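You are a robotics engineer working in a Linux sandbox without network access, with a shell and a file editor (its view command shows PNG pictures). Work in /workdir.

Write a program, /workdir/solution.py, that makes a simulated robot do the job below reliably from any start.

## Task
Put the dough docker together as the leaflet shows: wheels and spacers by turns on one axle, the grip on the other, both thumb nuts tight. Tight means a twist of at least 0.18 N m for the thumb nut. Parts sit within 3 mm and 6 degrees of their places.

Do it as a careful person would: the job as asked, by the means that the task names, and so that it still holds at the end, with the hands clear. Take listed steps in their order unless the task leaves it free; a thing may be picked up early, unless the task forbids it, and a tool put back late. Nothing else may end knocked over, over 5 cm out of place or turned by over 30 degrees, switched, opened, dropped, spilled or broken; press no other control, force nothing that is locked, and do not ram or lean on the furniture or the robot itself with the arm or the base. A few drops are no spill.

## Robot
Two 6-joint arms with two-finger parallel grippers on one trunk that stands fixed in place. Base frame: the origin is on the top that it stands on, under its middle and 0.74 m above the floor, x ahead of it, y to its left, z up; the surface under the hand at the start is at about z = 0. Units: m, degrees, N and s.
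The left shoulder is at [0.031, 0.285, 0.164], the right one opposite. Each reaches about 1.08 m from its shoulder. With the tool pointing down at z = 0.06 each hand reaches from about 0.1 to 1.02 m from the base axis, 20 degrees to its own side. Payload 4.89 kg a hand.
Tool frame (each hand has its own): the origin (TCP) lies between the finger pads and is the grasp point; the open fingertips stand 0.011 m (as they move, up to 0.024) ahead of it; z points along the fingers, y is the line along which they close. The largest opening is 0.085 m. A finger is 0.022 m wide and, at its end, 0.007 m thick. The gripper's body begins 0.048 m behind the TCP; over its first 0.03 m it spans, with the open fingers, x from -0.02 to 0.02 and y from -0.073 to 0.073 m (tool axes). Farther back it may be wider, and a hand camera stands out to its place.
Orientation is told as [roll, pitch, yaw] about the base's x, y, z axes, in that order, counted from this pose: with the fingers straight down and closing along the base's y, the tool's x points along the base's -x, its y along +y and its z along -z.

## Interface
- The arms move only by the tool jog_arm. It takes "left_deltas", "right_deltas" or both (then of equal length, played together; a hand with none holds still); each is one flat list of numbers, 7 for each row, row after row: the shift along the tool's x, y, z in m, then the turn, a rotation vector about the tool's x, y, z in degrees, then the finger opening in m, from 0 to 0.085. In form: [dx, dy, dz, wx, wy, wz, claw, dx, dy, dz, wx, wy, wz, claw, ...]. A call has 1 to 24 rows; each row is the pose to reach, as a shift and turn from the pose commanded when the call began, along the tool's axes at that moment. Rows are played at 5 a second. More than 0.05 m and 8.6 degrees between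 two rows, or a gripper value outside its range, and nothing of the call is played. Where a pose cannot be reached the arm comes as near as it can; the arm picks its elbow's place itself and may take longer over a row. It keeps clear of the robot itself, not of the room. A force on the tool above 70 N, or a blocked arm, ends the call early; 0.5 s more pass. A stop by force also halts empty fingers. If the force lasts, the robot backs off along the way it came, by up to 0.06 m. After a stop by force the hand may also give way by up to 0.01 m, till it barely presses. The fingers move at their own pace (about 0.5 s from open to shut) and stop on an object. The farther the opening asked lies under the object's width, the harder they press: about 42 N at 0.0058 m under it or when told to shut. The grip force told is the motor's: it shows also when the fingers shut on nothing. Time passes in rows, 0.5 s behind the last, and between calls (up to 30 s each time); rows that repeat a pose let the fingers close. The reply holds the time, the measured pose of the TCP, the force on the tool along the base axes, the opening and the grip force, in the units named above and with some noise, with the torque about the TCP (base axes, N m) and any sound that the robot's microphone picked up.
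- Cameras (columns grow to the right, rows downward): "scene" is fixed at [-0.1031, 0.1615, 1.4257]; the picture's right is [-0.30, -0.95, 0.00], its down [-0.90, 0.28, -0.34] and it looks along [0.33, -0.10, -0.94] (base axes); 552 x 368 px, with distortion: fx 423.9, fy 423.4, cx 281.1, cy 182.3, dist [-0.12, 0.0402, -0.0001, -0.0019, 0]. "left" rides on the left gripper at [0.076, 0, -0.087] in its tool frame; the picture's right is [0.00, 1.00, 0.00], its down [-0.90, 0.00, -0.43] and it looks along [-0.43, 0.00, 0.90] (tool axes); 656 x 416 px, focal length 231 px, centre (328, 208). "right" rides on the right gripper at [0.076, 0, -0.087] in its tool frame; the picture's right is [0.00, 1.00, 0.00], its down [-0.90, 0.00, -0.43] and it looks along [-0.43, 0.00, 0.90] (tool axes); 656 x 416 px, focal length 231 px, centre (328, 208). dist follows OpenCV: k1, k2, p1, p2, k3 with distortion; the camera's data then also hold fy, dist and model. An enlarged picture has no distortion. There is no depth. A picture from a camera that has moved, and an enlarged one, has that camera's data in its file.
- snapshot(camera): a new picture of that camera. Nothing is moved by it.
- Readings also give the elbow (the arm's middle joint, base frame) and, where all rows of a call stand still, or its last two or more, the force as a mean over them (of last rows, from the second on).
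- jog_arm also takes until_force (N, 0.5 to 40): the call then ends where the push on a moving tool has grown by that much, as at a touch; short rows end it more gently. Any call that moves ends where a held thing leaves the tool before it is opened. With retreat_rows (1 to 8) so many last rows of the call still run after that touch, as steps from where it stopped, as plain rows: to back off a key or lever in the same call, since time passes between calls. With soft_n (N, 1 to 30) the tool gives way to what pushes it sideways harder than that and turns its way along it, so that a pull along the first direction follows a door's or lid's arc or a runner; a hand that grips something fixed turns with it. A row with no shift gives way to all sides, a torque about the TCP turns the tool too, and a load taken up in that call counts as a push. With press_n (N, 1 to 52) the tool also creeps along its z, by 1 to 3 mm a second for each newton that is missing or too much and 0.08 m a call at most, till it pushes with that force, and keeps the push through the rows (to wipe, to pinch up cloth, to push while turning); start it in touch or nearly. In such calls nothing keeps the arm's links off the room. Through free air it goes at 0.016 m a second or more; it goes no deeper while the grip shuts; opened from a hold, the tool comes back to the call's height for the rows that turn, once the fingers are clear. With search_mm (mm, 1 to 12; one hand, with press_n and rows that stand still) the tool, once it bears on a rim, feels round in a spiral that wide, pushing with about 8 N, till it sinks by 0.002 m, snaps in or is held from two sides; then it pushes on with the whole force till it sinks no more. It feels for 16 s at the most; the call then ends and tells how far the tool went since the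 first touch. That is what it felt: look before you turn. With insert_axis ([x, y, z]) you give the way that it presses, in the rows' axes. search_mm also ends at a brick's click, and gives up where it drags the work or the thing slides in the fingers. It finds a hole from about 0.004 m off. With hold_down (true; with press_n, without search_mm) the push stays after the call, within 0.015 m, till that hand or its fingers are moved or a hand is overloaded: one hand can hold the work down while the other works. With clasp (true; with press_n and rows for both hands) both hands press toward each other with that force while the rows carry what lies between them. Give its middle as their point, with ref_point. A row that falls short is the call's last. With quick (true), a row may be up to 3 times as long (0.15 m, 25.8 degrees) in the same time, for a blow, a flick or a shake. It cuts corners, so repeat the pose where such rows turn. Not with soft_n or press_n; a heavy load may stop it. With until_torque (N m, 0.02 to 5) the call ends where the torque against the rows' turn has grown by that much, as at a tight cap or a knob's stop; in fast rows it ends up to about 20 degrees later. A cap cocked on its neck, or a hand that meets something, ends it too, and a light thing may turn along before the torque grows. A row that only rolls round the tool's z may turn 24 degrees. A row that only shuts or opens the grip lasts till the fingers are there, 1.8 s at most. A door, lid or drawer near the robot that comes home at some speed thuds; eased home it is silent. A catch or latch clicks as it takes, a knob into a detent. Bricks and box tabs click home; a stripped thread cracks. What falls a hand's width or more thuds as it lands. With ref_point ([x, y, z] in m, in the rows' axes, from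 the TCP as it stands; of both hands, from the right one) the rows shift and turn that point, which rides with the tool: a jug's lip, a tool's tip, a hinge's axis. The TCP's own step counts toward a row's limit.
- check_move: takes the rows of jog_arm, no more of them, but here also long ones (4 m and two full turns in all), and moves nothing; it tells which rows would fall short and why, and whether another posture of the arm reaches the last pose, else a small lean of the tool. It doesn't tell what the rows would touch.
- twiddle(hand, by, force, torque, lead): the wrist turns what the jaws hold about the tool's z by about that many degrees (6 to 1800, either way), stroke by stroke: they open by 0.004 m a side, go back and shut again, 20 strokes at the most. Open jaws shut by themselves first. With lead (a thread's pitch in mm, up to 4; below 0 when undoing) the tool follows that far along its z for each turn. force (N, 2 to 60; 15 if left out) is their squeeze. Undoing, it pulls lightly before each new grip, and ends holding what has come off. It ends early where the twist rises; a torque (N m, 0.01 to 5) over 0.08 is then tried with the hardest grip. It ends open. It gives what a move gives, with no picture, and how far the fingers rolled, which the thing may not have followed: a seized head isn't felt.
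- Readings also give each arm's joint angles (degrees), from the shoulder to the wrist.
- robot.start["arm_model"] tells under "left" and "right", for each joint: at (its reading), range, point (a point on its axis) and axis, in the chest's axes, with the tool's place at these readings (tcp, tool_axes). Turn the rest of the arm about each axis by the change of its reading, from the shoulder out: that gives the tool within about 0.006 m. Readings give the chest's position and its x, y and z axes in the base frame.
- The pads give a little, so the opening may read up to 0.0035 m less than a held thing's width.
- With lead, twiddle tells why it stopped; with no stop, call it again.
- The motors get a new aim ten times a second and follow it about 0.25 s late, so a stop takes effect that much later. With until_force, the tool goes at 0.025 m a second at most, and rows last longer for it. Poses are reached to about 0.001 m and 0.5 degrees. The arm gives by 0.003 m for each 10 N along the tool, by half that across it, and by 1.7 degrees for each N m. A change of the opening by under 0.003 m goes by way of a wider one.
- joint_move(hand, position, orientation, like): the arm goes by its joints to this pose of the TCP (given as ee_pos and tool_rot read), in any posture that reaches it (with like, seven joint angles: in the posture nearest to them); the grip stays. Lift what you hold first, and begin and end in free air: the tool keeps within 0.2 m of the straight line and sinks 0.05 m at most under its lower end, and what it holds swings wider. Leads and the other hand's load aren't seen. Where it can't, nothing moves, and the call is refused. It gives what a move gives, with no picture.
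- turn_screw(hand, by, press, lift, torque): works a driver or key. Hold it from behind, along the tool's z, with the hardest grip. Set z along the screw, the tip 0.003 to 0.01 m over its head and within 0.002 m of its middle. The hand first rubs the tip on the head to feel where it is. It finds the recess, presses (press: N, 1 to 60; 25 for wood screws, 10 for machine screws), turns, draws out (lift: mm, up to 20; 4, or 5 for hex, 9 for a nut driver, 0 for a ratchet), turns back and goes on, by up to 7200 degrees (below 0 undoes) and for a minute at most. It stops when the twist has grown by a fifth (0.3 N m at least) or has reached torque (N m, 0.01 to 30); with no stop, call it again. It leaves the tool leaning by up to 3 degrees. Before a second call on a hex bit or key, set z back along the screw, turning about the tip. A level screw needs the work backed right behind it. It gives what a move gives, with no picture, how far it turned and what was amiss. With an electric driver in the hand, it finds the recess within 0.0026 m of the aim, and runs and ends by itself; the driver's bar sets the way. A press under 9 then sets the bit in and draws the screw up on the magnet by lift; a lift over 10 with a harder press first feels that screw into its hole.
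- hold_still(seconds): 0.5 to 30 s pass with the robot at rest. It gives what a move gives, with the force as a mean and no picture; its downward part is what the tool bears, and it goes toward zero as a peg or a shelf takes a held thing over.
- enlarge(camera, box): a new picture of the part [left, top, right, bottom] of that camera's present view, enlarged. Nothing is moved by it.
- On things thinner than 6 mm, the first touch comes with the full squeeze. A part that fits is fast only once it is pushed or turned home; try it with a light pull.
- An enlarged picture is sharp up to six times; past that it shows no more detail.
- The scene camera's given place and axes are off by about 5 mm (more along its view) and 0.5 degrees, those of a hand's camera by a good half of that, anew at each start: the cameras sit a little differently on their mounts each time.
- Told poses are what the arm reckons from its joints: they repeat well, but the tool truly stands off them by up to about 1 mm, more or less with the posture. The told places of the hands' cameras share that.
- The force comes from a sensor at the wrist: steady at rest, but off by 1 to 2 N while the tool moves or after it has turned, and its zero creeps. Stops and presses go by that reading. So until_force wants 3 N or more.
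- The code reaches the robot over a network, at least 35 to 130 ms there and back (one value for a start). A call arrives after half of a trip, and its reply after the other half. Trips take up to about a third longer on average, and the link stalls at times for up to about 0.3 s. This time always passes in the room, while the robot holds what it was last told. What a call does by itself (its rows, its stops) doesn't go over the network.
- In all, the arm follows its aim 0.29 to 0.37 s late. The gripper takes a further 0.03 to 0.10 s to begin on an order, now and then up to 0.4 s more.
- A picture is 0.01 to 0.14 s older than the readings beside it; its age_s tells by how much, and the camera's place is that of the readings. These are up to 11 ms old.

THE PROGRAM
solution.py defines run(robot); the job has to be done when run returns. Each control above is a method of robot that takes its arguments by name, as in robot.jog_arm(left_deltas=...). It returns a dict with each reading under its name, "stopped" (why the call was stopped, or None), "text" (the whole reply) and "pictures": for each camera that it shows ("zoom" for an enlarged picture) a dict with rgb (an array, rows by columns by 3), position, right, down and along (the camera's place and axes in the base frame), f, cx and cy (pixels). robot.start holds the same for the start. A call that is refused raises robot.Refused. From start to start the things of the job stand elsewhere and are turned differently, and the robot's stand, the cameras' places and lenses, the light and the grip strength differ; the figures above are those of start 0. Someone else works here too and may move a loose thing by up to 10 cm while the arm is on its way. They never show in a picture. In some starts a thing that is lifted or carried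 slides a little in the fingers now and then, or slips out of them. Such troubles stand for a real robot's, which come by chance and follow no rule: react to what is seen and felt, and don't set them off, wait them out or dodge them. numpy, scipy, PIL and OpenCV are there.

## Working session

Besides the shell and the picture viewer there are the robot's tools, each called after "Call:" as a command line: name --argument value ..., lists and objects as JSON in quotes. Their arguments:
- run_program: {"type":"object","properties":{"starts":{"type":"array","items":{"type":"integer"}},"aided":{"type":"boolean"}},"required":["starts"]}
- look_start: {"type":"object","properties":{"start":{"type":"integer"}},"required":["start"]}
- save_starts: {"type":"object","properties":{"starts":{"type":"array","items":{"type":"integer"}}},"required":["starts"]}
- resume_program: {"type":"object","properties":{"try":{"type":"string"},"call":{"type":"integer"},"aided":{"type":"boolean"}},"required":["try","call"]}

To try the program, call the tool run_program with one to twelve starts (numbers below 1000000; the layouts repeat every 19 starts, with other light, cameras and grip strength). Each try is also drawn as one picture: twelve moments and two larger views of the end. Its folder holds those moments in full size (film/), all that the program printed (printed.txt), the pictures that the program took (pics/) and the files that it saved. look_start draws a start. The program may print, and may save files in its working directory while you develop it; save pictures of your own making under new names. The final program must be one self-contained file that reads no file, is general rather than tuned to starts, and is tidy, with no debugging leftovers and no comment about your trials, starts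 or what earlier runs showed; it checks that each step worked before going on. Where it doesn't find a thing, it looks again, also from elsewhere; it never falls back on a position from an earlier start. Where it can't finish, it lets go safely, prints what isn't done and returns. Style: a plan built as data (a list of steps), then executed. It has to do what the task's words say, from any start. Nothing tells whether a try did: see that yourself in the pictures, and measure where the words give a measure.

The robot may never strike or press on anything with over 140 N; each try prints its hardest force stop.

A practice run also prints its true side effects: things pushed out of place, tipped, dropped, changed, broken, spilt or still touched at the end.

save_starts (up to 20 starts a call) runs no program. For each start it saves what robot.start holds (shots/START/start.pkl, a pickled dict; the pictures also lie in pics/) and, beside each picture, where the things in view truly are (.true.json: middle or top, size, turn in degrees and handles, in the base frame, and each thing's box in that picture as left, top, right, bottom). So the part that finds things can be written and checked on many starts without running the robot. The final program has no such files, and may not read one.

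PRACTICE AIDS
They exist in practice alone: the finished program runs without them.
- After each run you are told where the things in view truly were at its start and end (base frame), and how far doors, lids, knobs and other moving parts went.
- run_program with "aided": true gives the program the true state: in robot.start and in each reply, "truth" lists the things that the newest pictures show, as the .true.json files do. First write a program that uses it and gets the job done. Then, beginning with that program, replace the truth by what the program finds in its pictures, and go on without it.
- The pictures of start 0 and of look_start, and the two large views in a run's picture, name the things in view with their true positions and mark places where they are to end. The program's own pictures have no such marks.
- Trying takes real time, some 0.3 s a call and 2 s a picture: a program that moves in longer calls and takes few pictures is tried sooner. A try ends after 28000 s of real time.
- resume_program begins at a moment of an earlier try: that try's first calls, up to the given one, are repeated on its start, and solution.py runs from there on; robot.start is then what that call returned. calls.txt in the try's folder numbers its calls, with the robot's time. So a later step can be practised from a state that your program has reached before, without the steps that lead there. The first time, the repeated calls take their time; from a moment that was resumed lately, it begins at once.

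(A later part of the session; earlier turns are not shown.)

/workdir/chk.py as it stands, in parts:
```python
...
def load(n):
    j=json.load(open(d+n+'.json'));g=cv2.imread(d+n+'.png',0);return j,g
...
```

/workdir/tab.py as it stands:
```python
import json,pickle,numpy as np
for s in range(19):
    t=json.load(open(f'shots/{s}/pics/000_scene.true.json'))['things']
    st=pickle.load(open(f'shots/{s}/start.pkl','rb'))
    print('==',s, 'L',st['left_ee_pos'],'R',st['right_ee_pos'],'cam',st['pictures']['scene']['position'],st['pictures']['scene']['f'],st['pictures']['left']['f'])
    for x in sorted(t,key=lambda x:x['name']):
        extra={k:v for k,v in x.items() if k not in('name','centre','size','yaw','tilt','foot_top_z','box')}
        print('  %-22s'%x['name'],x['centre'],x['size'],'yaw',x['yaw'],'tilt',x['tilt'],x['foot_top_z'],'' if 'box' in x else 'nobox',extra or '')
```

```bash
cd /workdir; cat cal0.py; cat exp2.py; cat exp_head.py; cat show.py; cat mont.py; python tab.py | head -80
```

```text
from base import *
from scipy.optimize import least_squares
for s in range(6):
    st=pickle.load(open(f'shots/{s}/start.pkl','rb'))
    for h in('left','right'):
        pic=st['pictures'][h]; R=rot_of(st[h+'_tool_rot']); p=np.array(st[h+'_ee_pos'])
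        C=np.array([pic['right'],pic['down'],pic['along']]).T
        print(s,h,np.round(R.T@(pic['position']-p)*1000,1),np.round(Rot.from_matrix(R.T@C).as_euler('zxy',degrees=True),2),pic['f'],end=' | ')
    print()
S=pickle.load(open('runs/004_start0/views.pkl','rb'))
V=[s for s in S if s['tag']=='cal']
for s in S[:13]:
    pic=s['pic'];p,R=s['pose'];C=np.array([pic['right'],pic['down'],pic['along']]).T
    print(np.round(R.T@(pic['position']-p)*1000,1),np.round(Rot.from_matrix(R.T@C).as_euler('zxy',degrees=True),2))
sift=cv2.SIFT_create(contrastThreshold=0.015, enable_precise_upscale=True)
F=[]
for v in V:
    g=cv2.cvtColor(v['pic']['rgb'],cv2.COLOR_RGB2GRAY)
    k,d=sift.detectAndCompute(g,None); F.append((np.array([x.pt for x in k]),d))
def cam(v,x):
    pic=v['pic'];C=np.array([pic['right'],pic['down'],pic['along']]).T
    C=Rot.from_matrix(C).as_matrix()
    return pic['position']+C@x[:3], C@Rot.from_rotvec(x[3:6]).as_matrix()
def rays(v,uv,x):
    c,C=cam(v,x);pic=v['pic'];f=pic['f']*(1+x[6])
    d=np.c_[(uv[:,0]+.5-pic['cx'])/f,(uv[:,1]+.5-pic['cy'])/f,np.ones(len(uv))]@C.T
    return c,d/np.linalg.norm(d,axis=1)[:,None]
def gap(i,j,a,b,x):
    c1,d1=rays(V[i],a,x);c2,d2=rays(V[j],b,x)
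    n=np.cross(d1,d2);nn=np.linalg.norm(n,axis=1)
    t=np.einsum('ij,ij->i',np.cross(c2-c1,d2),n)/nn**2
    return (n@(c2-c1))/nn,c1+d1*t[:,None],t,nn
M={}
for i in range(len(V)):
    for j in range(i):
        m=cv2.BFMatcher().knnMatch(F[i][1],F[j][1],k=2); m=[a for a,b in m if a.distance<.75*b.distance]
        a=F[i][0][[x.queryIdx for x in m]];b=F[j][0][[x.trainIdx for x in m]]
        g,P,t,nn=gap(i,j,a,b,np.zeros(7)); ok=(abs(g)<.008)&(t>.15)&(t<.6)&(P[:,2]>-.05)&(nn>.08)&(np.linalg.norm(a-b,axis=1)>3)
        M[i,j]=(a[ok],b[ok])
print({k:len(v[0]) for k,v in M.items()})
def solve(idx,freef=False):
    def res(x):
        x=np.r_[x[:6],x[6]*freef]
        r=[]
        for (i,j),(a,b) in M.items():
            if i in idx and j in idx and len(a):
                g,P,t,nn=gap(i,j,a,b,x); r.append(g/t*231)
        return np.concatenate(r+[x[:3]/.003*.3,x[3:6]/.005*.3])
    o=least_squares(res,np.zeros(7),loss='cauchy',f_scale=.4,x_scale=.001)
    x=o.x; Cm=np.array([[0,1,0],[-0.903,0,-0.43],[-0.43,0,0.903]]).T
    print(idx,'tool mm',np.round(Cm@x[:3]*1000,2),'deg',np.round(np.degrees(Cm@x[3:6]),3),'df',round(x[6],4),'med',np.round(np.median(abs(o.fun)),3),len(o.fun))
    return x
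x=solve(range(10)); np.save('tmp/x_left0.npy',x); solve(range(10),True); solve([0,1,2,3,4]); solve([0,1,3,5]); solve([0,1,3,6,7,8]); solve([0,5,6,7,8,9]);solve([0,1,3,6,9])
def tip(o): return 0.024 - 0.05715*(1-np.sqrt(1-(o/2/0.05715-0.1)**2))
def run(robot):
    b = Dev(robot)
    V = lambda *a: np.array(a, float)
    def truth(name, T=None):
        T = T or robot.snapshot(camera='scene')['truth']
        return [t for t in T if t['name'] == name]
    T0 = robot.start['truth']
    print(type(T0))
    PARK = {h: Pose(V(.42, .42*SIDE[h], .33), tool_down(0)) for h in HANDS}
    for h in HANDS:
        b.line(h, b.pose(h).shifted(V(-.1,0,0.02))); b.go(h, PARK[h])
    def settle(h, P):
        for _ in range(2):
            b.line(h, P, hold=2)
        print('   settle', np.round((b.pose(h).p-P.p)*1000,2), round(b.pose(h).gap(P)[1],2))
    def axles():
        f = truth('docker frame')[0]; print('   frame', f['centre'], f['yaw'], f['tilt'])
        c = at_height(f['centre'], 0); return c - .048*heading(f['yaw']), c + .048*heading(f['yaw']), f['yaw']
    def pick(h, t, yaw, width, tipz, op):
        c = V(*t['centre']); R = tool_down(yaw); z = tipz + tip(width)
        b.go(h, Pose(at_height(c, .24), R), op)
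        b.line(h, Pose(at_height(c, z+.03), R)); settle(h, Pose(at_height(c, z), R))
        b.grip(h, 0); b.say(h, 'gripped '+t['name'])
        b.line(h, Pose(at_height(c, .27 if 'grip' in t['name'] else .2), R)); b.say(h, 'lifted')
        b.shoot(h, 'held '+t['name'], b.pose(h).out([0,0,.015]), 1.8 if 'plate' in t['name'] else 3)
        return z - t['foot_top_z'][0]
    def put(h, A, yaw, drop, zend, op):
        R = tool_down(yaw)
        b.go(h, Pose(at_height(A, b.pose(h).p[2]), R))
        settle(h, Pose(at_height(A, .13+drop), R)); b.say(h, 'over')
        b.line(h, Pose(at_height(A, max(zend+drop-.003, .082)), R), step=.004, until_force=4); b.say(h, 'down')
        print('   bottom at', round(b.pose(h).p[2]-drop,4), 'want', zend)
        b.grip(h, op); b.say(h, 'released')
        b.line(h, Pose(at_height(A, .22), R))
    W = truth('spiked wheel', T0); Sp = truth('spacer', T0); z = .005
    for k in range(7):
        if k % 2 == 0:
            h = 'left'; t = W[k//2]
            d = pick(h, t, wrap(t['yaw']+15, 30), .057, t['foot_top_z'][0]+.002, .08); A, B, fy = axles()
            put(h, A, 0, d, z, .072); z += .016
        else:
            h = 'right'; t = Sp[k//2]
            d = pick(h, t, 0, .021, t['foot_top_z'][0]+.002, .04); A, B, fy = axles()
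            put(h, A, 0, d, z, .032); z += .013
        b.line(h, Pose(A+V(.076,0,.19), tool_down(0))); b.shoot(h, 'stack', A+V(0,0,.1), 2.5)
        b.go(h, PARK[h])
    h = 'right'; t = truth('wooden grip', T0)[0]
    d = pick(h, t, 0, .029, t['foot_top_z'][1]-.022, .05); A, B, fy = axles(); put(h, B, 0, d, .005, .045)
    t = truth('side plate', T0)[0]
    d = pick(h, t, t['yaw'], .04, t['foot_top_z'][0]-.003, .056); A, B, fy = axles(); put(h, (A+B)/2, fy, d, .108, .052)
    b.line(h, Pose((A+B)/2+V(.076,0,.19), tool_down(0))); b.shoot(h, 'plate on', (A+B)/2+V(0,0,.11), 2)
    b.save()
def tip(o): return 0.024 - 0.05715*(1-np.sqrt(1-(o/2/0.05715-0.1)**2))
def run(robot):
    b = Dev(robot)
    V = lambda *a: np.array(a, float)
    def truth(name, T=None):
        T = T or robot.snapshot(camera='scene')['truth']
        return [t for t in T if t['name'] == name]
    T0 = robot.start['truth']
    print(type(T0))
    PARK = {h: Pose(V(.42, .42*SIDE[h], .33), tool_down(0)) for h in HANDS}
    def settle(h, P):
        for _ in range(2):
            b.line(h, P, hold=2)
        print('   settle', np.round((b.pose(h).p-P.p)*1000,2), round(b.pose(h).gap(P)[1],2))
    def axles():
        f = truth('docker frame')[0]; print('   frame', f['centre'], f['yaw'], f['tilt'])
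        c = at_height(f['centre'], 0); return c - .048*heading(f['yaw']), c + .048*heading(f['yaw']), f['yaw']
    def pick(h, t, yaw, width, tipz, op):
        c = V(*t['centre']); R = tool_down(yaw); z = tipz + tip(width)
        b.go(h, Pose(at_height(c, .24), R), op)
        b.line(h, Pose(at_height(c, z+.03), R)); settle(h, Pose(at_height(c, z), R))
        b.grip(h, 0); b.say(h, 'gripped '+t['name'])
        b.line(h, Pose(at_height(c, .27 if 'grip' in t['name'] else .2), R)); b.say(h, 'lifted')
        b.shoot(h, 'held '+t['name'], b.pose(h).out([0,0,.015]), 1.8 if 'plate' in t['name'] else 3)
        return z - t['foot_top_z'][0]
    def put(h, A, yaw, drop, zend, op):
        R = tool_down(yaw)
        b.go(h, Pose(at_height(A, b.pose(h).p[2]), R))
        settle(h, Pose(at_height(A, .13+drop), R)); b.say(h, 'over')
        b.line(h, Pose(at_height(A, max(zend+drop-.003, .082)), R), step=.004, until_force=4); b.say(h, 'down')
        print('   bottom at', round(b.pose(h).p[2]-drop,4), 'want', zend)
        b.grip(h, op); b.say(h, 'released')
        b.line(h, Pose(at_height(A, .22), R))
import pickle,cv2,numpy as np,sys
def M(S,idx,out,cols=3,scale=1,rot=False):
    ims=[]
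    for i in idx:
        im=S[i]['pic']['rgb'][:,:,::-1].copy()
        im=cv2.resize(im,(int(656*scale),int(416*scale)),interpolation=cv2.INTER_AREA)
        if rot: im=cv2.rotate(im,cv2.ROTATE_180)
        cv2.putText(im,f"{i} {S[i]['tag']}",(5,15),0,.5,(0,255,255)); ims.append(im)
    while len(ims)%cols: ims.append(ims[0]*0)
    cv2.imwrite(out,np.vstack([np.hstack(ims[k:k+cols]) for k in range(0,len(ims),cols)]))
if __name__=='__main__':
    S=pickle.load(open(sys.argv[1]+'/views.pkl','rb'))
    idx=eval(sys.argv[4]) if len(sys.argv)>4 else range(len(S))
    M(S,idx,'tmp/m1.png',int(sys.argv[2]),float(sys.argv[3]),len(sys.argv)>5)
import sys,cv2,numpy as np
def mont(files,cols,out,scale=1.0):
    ims=[cv2.imread(f) for f in files]
    ims=[cv2.resize(i,None,fx=scale,fy=scale,interpolation=cv2.INTER_AREA if scale<1 else cv2.INTER_CUBIC) for i in ims]
    h=max(i.shape[0] for i in ims); w=max(i.shape[1] for i in ims)
    rows=(len(ims)+cols-1)//cols
    M=np.zeros((rows*h,cols*w,3),np.uint8)
    for k,i in enumerate(ims):
        M[k//cols*h:k//cols*h+i.shape[0],k%cols*w:k%cols*w+i.shape[1]]=i
        cv2.putText(M,files[k][-34:],(k%cols*w+3,k//cols*h+14),0,0.45,(0,255,255),1)
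    cv2.imwrite(out,M)
if __name__=='__main__':
    mont(sys.argv[4:],int(sys.argv[1]),sys.argv[3],float(sys.argv[2]))
== 0 L [0.5309, 0.1825, 0.2585] R [0.6387, -0.3181, 0.3101] cam [-0.1031  0.1615  1.4257] 423.9 231.3
  docker frame           [0.251, 0.029, 0.063] [0.136, 0.04, 0.125] yaw -100.0 tilt 0 [0.0, 0.125]  
  dough docker leaflet   [0.605, 0.03, 0.133] [0.42, 0.193, 0.265] yaw -90.0 tilt 0 [0.0, 0.265]  
  drying board           [0.339, 0.255, 0.006] [0.2, 0.25, 0.012] yaw -94.0 tilt 0 [0.0, 0.012]  
  drying board           [0.355, -0.18, 0.019] [0.2, 0.25, 0.037] yaw -90.0 tilt 0 [0.0, 0.037]  
  rack foot              [0.645, 0.45, 0.013] [0.16, 0.16, 0.026] yaw -90.0 tilt 0 [0.0, 0.026]  
  side plate             [0.44, -0.165, 0.027] [0.136, 0.04, 0.005] yaw -90.0 tilt 0 [0.024, 0.029]  
  spacer                 [0.179, -0.15, 0.007] [0.022, 0.021, 0.013] yaw -137.0 tilt 0 [0.0, 0.013]  
  spacer                 [0.3, -0.148, 0.019] [0.022, 0.021, 0.013] yaw 77.0 tilt 0 [0.012, 0.025]  
  spacer                 [0.146, -0.092, 0.007] [0.022, 0.021, 0.013] yaw 116.0 tilt 0 [0.0, 0.013]  
  spiked wheel           [0.293, 0.357, 0.02] [0.059, 0.059, 0.016] yaw 64.0 tilt 0 [0.012, 0.028]  
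  spiked wheel           [0.211, 0.171, 0.02] [0.059, 0.059, 0.016] yaw 73.0 tilt 0 [0.012, 0.028]  
  spiked wheel           [0.39, 0.348, 0.02] [0.059, 0.059, 0.016] yaw -158.0 tilt 0 [0.012, 0.028]  
  spiked wheel           [0.346, 0.178, 0.02] [0.059, 0.059, 0.016] yaw 6.0 tilt 0 [0.012, 0.028]  
  thumb nut              [0.382, -0.098, 0.02] [0.027, 0.027, 0.016] yaw -129.0 tilt 0 [0.012, 0.028]  
  thumb nut              [0.389, -0.145, 0.02] [0.027, 0.027, 0.016] yaw -78.0 tilt 0 [0.012, 0.028]  
  wooden grip            [0.326, -0.348, 0.014] [0.03, 0.029, 0.103] yaw -1.0 tilt 90 [-0.006, 0.035]  
== 1 L [0.5653, 0.195, 0.2966] R [0.5114, -0.2306, 0.2712] cam [ 0.0238 -0.1618  1.0169] 302.2 231.3
  docker frame           [0.215, 0.055, 0.063] [0.136, 0.04, 0.125] yaw 164.0 tilt 0 [0.0, 0.125]  
  dough docker leaflet   [0.554, 0.039, 0.133] [0.42, 0.193, 0.265] yaw -88.0 tilt 0 [0.0, 0.265]  
  drying board           [0.306, -0.165, 0.019] [0.2, 0.25, 0.037] yaw -88.0 tilt 0 [0.0, 0.037]  
  drying board           [0.291, 0.237, 0.006] [0.2, 0.25, 0.012] yaw -99.0 tilt 0 [0.0, 0.012]  
  rack foot              [0.595, 0.45, 0.013] [0.16, 0.16, 0.026] yaw -90.0 tilt 0 [0.0, 0.026]  
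  side plate             [0.391, -0.147, 0.027] [0.136, 0.04, 0.005] yaw -88.0 tilt 0 [0.024, 0.029]  
  spacer                 [0.163, -0.107, 0.01] [0.022, 0.021, 0.013] yaw -64.0 tilt 90 [-0.004, 0.025]  
  spacer                 [0.221, -0.166, 0.019] [0.022, 0.021, 0.013] yaw -88.0 tilt 0 [0.012, 0.025]  
  spacer                 [0.113, -0.171, 0.007] [0.022, 0.021, 0.013] yaw 168.0 tilt 0 [0.0, 0.013]  
  spiked wheel           [0.235, 0.356, 0.016] [0.059, 0.059, 0.016] yaw 176.0 tilt 30 [-0.007, 0.039]  
  spiked wheel           [0.125, 0.208, 0.008] [0.059, 0.059, 0.016] yaw 49.0 tilt 0 [0.0, 0.016]  
  spiked wheel           [0.352, 0.252, 0.02] [0.059, 0.059, 0.016] yaw 114.0 tilt 0 [0.012, 0.028]  
  spiked wheel           [0.313, 0.158, 0.02] [0.059, 0.059, 0.016] yaw -123.0 tilt 0 [0.012, 0.028]  
  thumb nut              [0.333, -0.073, 0.02] [0.027, 0.027, 0.016] yaw 83.0 tilt 0 [0.012, 0.028]  
  thumb nut              [0.282, -0.173, 0.02] [0.027, 0.027, 0.016] yaw 8.0 tilt 0 [0.012, 0.028]  
  wooden grip            [0.404, -0.25, 0.064] [0.03, 0.029, 0.103] yaw 17.0 tilt 0 [0.012, 0.115]  
== 2 L [0.4817, 0.2878, 0.3218] R [0.5488, -0.1158, 0.2895] cam [-0.0518 -0.0722  1.0101] 333.7 231.3
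  docker frame           [0.095, 0.123, 0.063] [0.136, 0.04, 0.125] yaw -94.0 tilt 0 [0.0, 0.125]  
  dough docker leaflet   [0.557, 0.106, 0.133] [0.42, 0.193, 0.265] yaw -92.0 tilt 0 [0.0, 0.265]  
  drying board           [0.305, 0.29, 0.006] [0.2, 0.25, 0.012] yaw -90.0 tilt 0 [0.0, 0.012]  
  drying board           [0.309, -0.147, 0.019] [0.2, 0.25, 0.037] yaw -91.0 tilt 0 [0.0, 0.037]  
  rack foot              [0.595, 0.5, 0.013] [0.16, 0.16, 0.026] yaw -90.0 tilt 0 [0.0, 0.026]  
  side plate             [0.394, -0.134, 0.027] [0.136, 0.04, 0.005] yaw -91.0 tilt 0 [0.024, 0.029]  
  spacer                 [0.279, 0.111, 0.007] [0.022, 0.021, 0.013] yaw 73.0 tilt 0 [0.0, 0.013]  
  spacer                 [0.255, -0.173, 0.019] [0.022, 0.021, 0.013] yaw -20.0 tilt 0 [0.012, 0.025]  
  spacer                 [0.242, -0.239, 0.019] [0.022, 0.021, 0.013] yaw -1.0 tilt 0 [0.012, 0.025]  
  spiked wheel           [0.167, 0.346, 0.015] [0.059, 0.059, 0.016] yaw 127.0 tilt 25 [-0.01, 0.04]  
  spiked wheel           [0.23, 0.242, 0.02] [0.059, 0.059, 0.016] yaw -79.0 tilt 0 [0.012, 0.028]  
  spiked wheel           [0.347, 0.421, 0.008] [0.059, 0.059, 0.016] yaw -135.0 tilt 0 [0.0, 0.016]  
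  spiked wheel           [0.326, 0.219, 0.02] [0.059, 0.059, 0.016] yaw -9.0 tilt 0 [0.012, 0.028]  
  thumb nut              [0.355, 0.005, 0.008] [0.027, 0.027, 0.016] yaw 9.0 tilt 0 [0.0, 0.016]  
  thumb nut              [0.304, -0.156, 0.02] [0.027, 0.027, 0.016] yaw 94.0 tilt 0 [0.012, 0.028]  
  wooden grip            [0.393, -0.236, 0.064] [0.03, 0.029, 0.103] yaw 135.0 tilt 0 [0.012, 0.115]  
== 3 L [0.5615, 0.009, 0.3102] R [0.484, -0.5708, 0.3426] cam [0.0691 0.6139 0.6459] 450.9 231.3
  docker frame           [0.249, -0.041, 0.063] [0.136, 0.04, 0.125] yaw 8.0 tilt 0 [0.0, 0.125]  
  dough docker leaflet   [0.608, -0.019, 0.133] [0.42, 0.193, 0.265] yaw -89.0 tilt 0 [0.0, 0.265]  
  drying board           [0.356, 0.203, 0.006] [0.2, 0.25, 0.012] yaw -89.0 tilt 0 [0.0, 0.012]  
  drying board           [0.336, -0.226, 0.019] [0.2, 0.25, 0.037] yaw -88.0 tilt 0 [0.0, 0.037]  
  side plate             [0.42, -0.209, 0.027] [0.136, 0.04, 0.005] yaw -88.0 tilt 0 [0.024, 0.029]  
  spacer                 [0.237, -0.15, 0.019] [0.022, 0.021, 0.013] yaw 87.0 tilt 0 [0.012, 0.025]  
  spacer                 [0.276, -0.21, 0.019] [0.022, 0.021, 0.013] yaw 159.0 tilt 0 [0.012, 0.025]  
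  spacer                 [0.259, -0.322, 0.019] [0.022, 0.021, 0.013] yaw -139.0 tilt 0 [0.012, 0.025]  
  spiked wheel           [0.279, 0.14, 0.02] [0.059, 0.059, 0.016] yaw -69.0 tilt 0 [0.012, 0.028]  
  spiked wheel           [0.309, 0.04, 0.008] [0.059, 0.059, 0.016] yaw -17.0 tilt 0 [0.0, 0.016]  
  spiked wheel           [0.391, 0.2, 0.02] [0.059, 0.059, 0.016] yaw 131.0 tilt 0 [0.012, 0.028]  
  spiked wheel           [0.432, 0.074, 0.008] [0.059, 0.059, 0.016] yaw -61.0 tilt 0 [0.0, 0.016]  
  thumb nut              [0.352, -0.129, 0.02] [0.027, 0.027, 0.016] yaw -130.0 tilt 0 [0.012, 0.028]  
  thumb nut              [0.337, -0.209, 0.02] [0.027, 0.027, 0.016] yaw -50.0 tilt 0 [0.012, 0.028]  
  wooden grip            [0.44, -0.308, 0.064] [0.03, 0.029, 0.103] yaw 124.0 tilt 0 [0.012, 0.115]  
== 4 L [0.5613, 0.2311, 0.265] R [0.5064, -0.2395, 0.3376] cam [ 0.1086 -0.0138  1.0432] 441.9 231.3
  docker frame           [0.445, 0.036, 0.063] [0.136, 0.04, 0.125] yaw 95.0 tilt 0 [0.0, 0.125]  
  dough docker leaflet   [0.607, 0.023, 0.133] [0.42, 0.193, 0.265] yaw -88.0 tilt 0 [0.0, 0.265]  
  drying board           [0.345, 0.26, 0.006] [0.2, 0.25, 0.012] yaw -88.0 tilt 0 [0.0, 0.012]  
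  drying board           [0.356, -0.168, 0.019] [0.2, 0.25, 0.037] yaw -89.0 tilt 0 [0.0, 0.037]  
  rack foot              [0.645, 0.45, 0.013] [0.16, 0.16, 0.026] yaw -90.0 tilt 0 [0.0, 0.026]  
  side plate             [0.441, -0.152, 0.027] [0.136, 0.04, 0.005] yaw -89.0 tilt 0 [0.024, 0.029]  
  spacer                 [0.348, -0.02, 0.007] [0.022, 0.021, 0.013] yaw -19.0 tilt 0 [0.0, 0.013]  
  spacer                 [0.119, -0.078, 0.007] [0.022, 0.021, 0.013] yaw 180.0 tilt 0 [0.0, 0.013]  
  spacer                 [0.277, -0.246, 0.019] [0.022, 0.021, 0.013] yaw 9.0 tilt 0 [0.012, 0.025]  
  spiked wheel           [0.206, 0.348, 0.016] [0.059, 0.059, 0.016] yaw 10.0 tilt 27 [-0.006, 0.038]  
  spiked wheel           [0.271, 0.26, 0.02] [0.059, 0.059, 0.016] yaw -120.0 tilt 0 [0.012, 0.028]  
  spiked wheel           [0.335, 0.384, 0.011] [0.059, 0.059, 0.016] yaw 80.0 tilt 8 [-0.002, 0.023]  Traceback (most recent call last):
  File "/workdir/tab.py", line 8, in <module>
    print('  %-22s'%x['name'],x['centre'],x['size'],'yaw',x['yaw'],'tilt',x['tilt'],x['foot_top_z'],'' if 'box' in x else 'nobox',extra or '')
    ~~~~~^^^^^^^^^^^^^^^^^^^^^^^^^^^^^^^^^^^^^^^^^^^^^^^^^^^^^^^^^^^^^^^^^^^^^^^^^^^^^^^^^^^^^^^^^^^^^^^^^^^^^^^^^^^^^^^^^^^^^^^^^^^^^^^^^^^^^
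BrokenPipeError: [Errno 32] Broken pipe
```

View /workdir/start0/pics/000_scene.png

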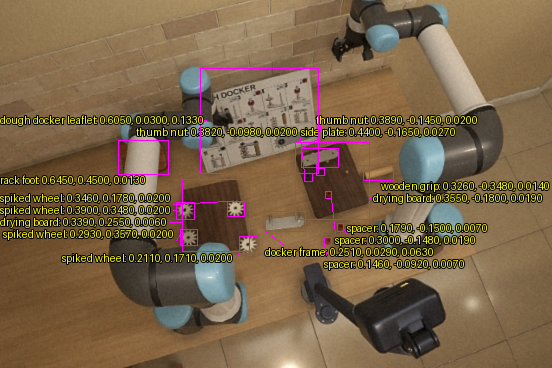

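```bash
cd /workdir; python show.py runs/010_start20 3 0.8; cp tmp/m1.png tmp/m2.png; python - <<'E'
import pickle
for r in ['runs/004_start0','runs/006_start12']:
    S=pickle.load(open(r+'/views.pkl','rb'))
    print(r,[(i,s['tag']) for i,s in enumerate(S)])
S=pickle.load(open('runs/010_start20/views.pkl','rb'))
print(S[0]['pic'].keys(), S[0]['truth'][:3])
E
```

```text
runs/004_start0 [(0, 'cal'), (1, 'cal'), (2, 'cal'), (3, 'cal'), (4, 'cal'), (5, 'cal'), (6, 'cal'), (7, 'cal'), (8, 'cal'), (9, 'cal'), (10, 'finger'), (11, 'finger'), (12, 'finger'), (13, 'wheel'), (14, 'wheel'), (15, 'wheel'), (16, 'axle'), (17, 'frame'), (18, 'axle'), (19, 'axle'), (20, 'frame'), (21, 'frame'), (22, 'plate'), (23, 'nut'), (24, 'spacer'), (25, 'spacer'), (26, 'nut'), (27, 'grip'), (28, 'grip')]
runs/006_start12 [(0, 'held spiked wheel'), (1, 'stack'), (2, 'held spacer'), (3, 'stack'), (4, 'held spiked wheel'), (5, 'stack'), (6, 'held spacer'), (7, 'stack'), (8, 'held spiked wheel'), (9, 'stack'), (10, 'held spacer'), (11, 'stack'), (12, 'held spiked wheel'), (13, 'stack'), (14, 'held wooden grip'), (15, 'held side plate'), (16, 'plate on')]
dict_keys(['position', 'right', 'down', 'along', 'f', 'cx', 'cy', 'age_s', 'rgb']) [{'name': 'docker frame', 'centre': [0.215, 0.055, 0.063], 'size': [0.136, 0.04, 0.125], 'yaw': 164.0, 'tilt': 0, 'foot_top_z': [0.0, 0.125]}, {'name': 'spiked wheel', 'centre': [0.235, 0.356, 0.016], 'size': [0.059, 0.059, 0.016], 'yaw': 176.0, 'tilt': 30, 'foot_top_z': [-0.007, 0.039]}, {'name': 'spacer', 'centre': [0.163, -0.107, 0.01], 'size': [0.022, 0.021, 0.013], 'yaw': -64.0, 'tilt': 90, 'foot_top_z': [-0.004, 0.025]}]
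```

View /workdir/tmp/m2.png

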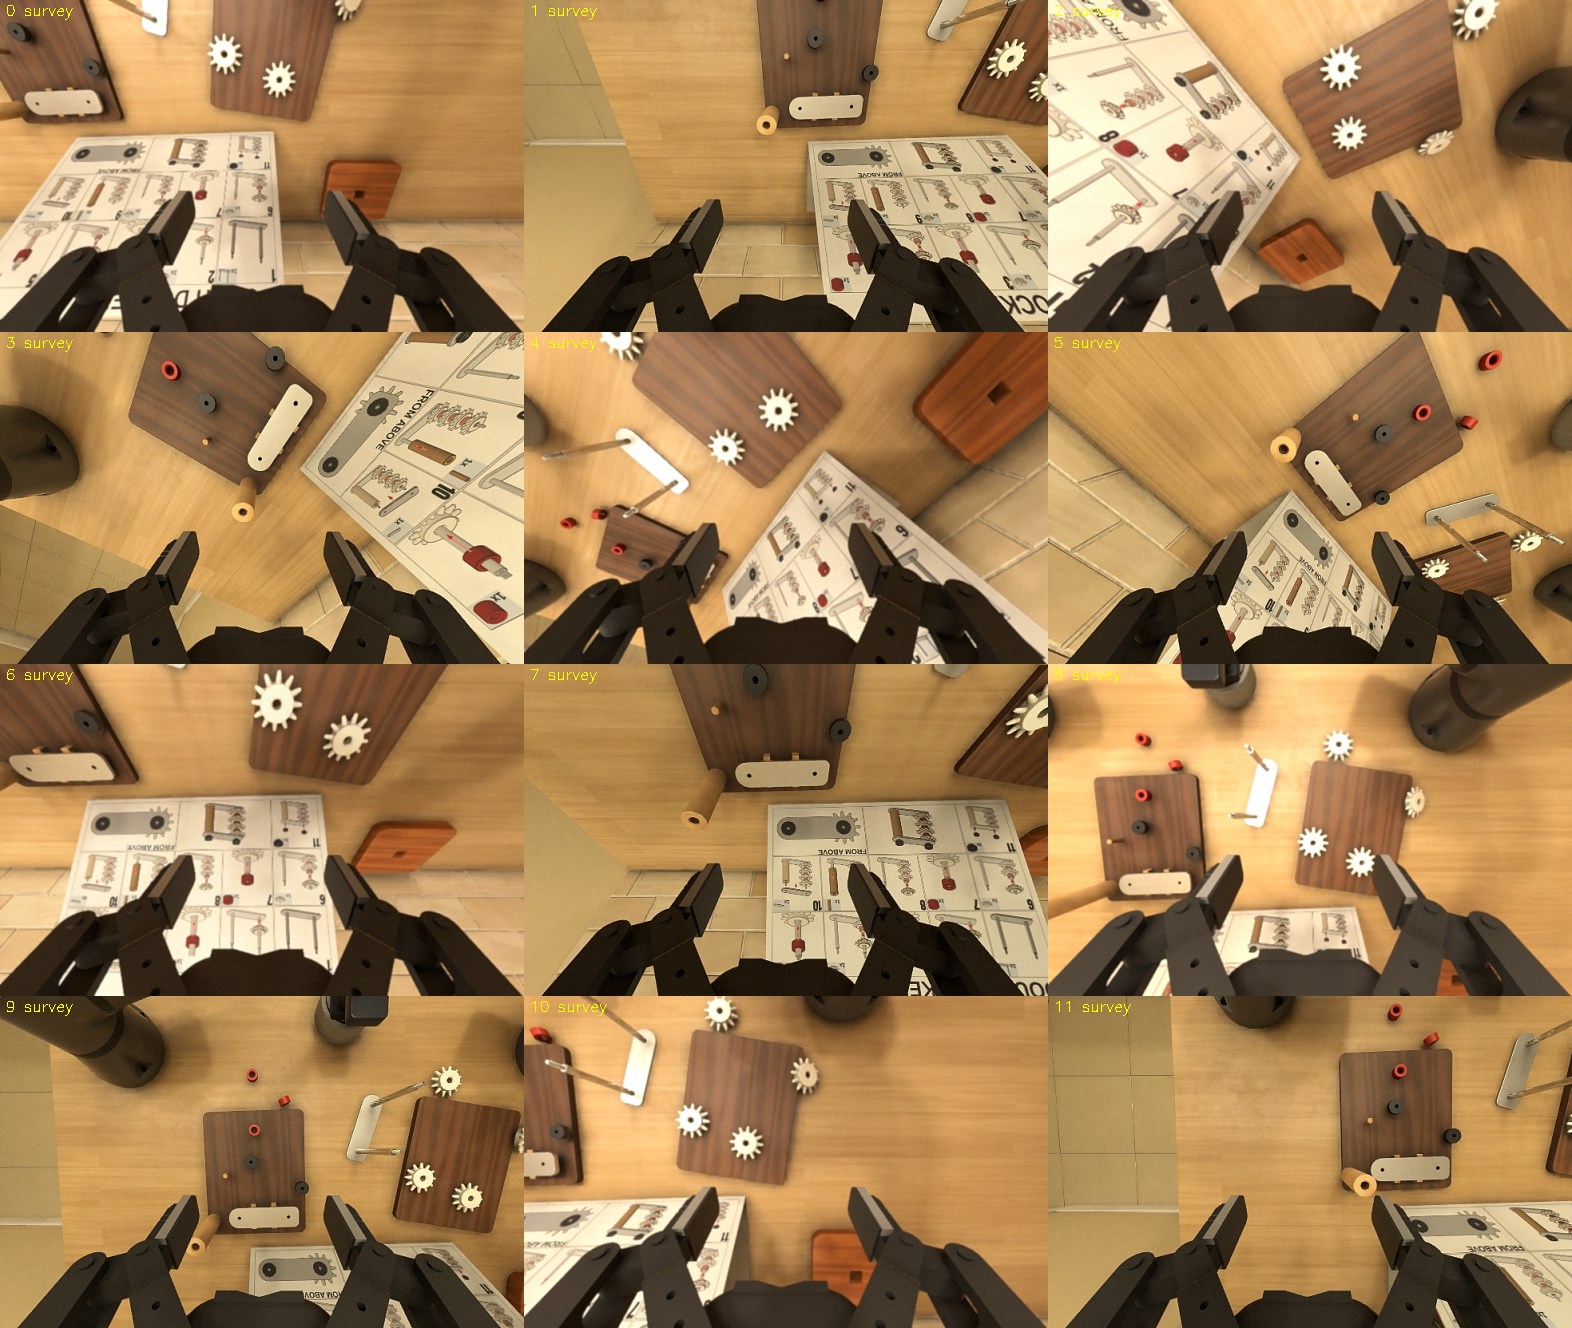

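```bash
cd /workdir; python show.py runs/004_start0 4 0.7 'range(13,29)'; cp tmp/m1.png tmp/m2.png; python show.py runs/006_start12 4 0.7 '[0,1,2,3,4,5,6,7,12,13,14,15,16]'
```

```text
(no output)
```

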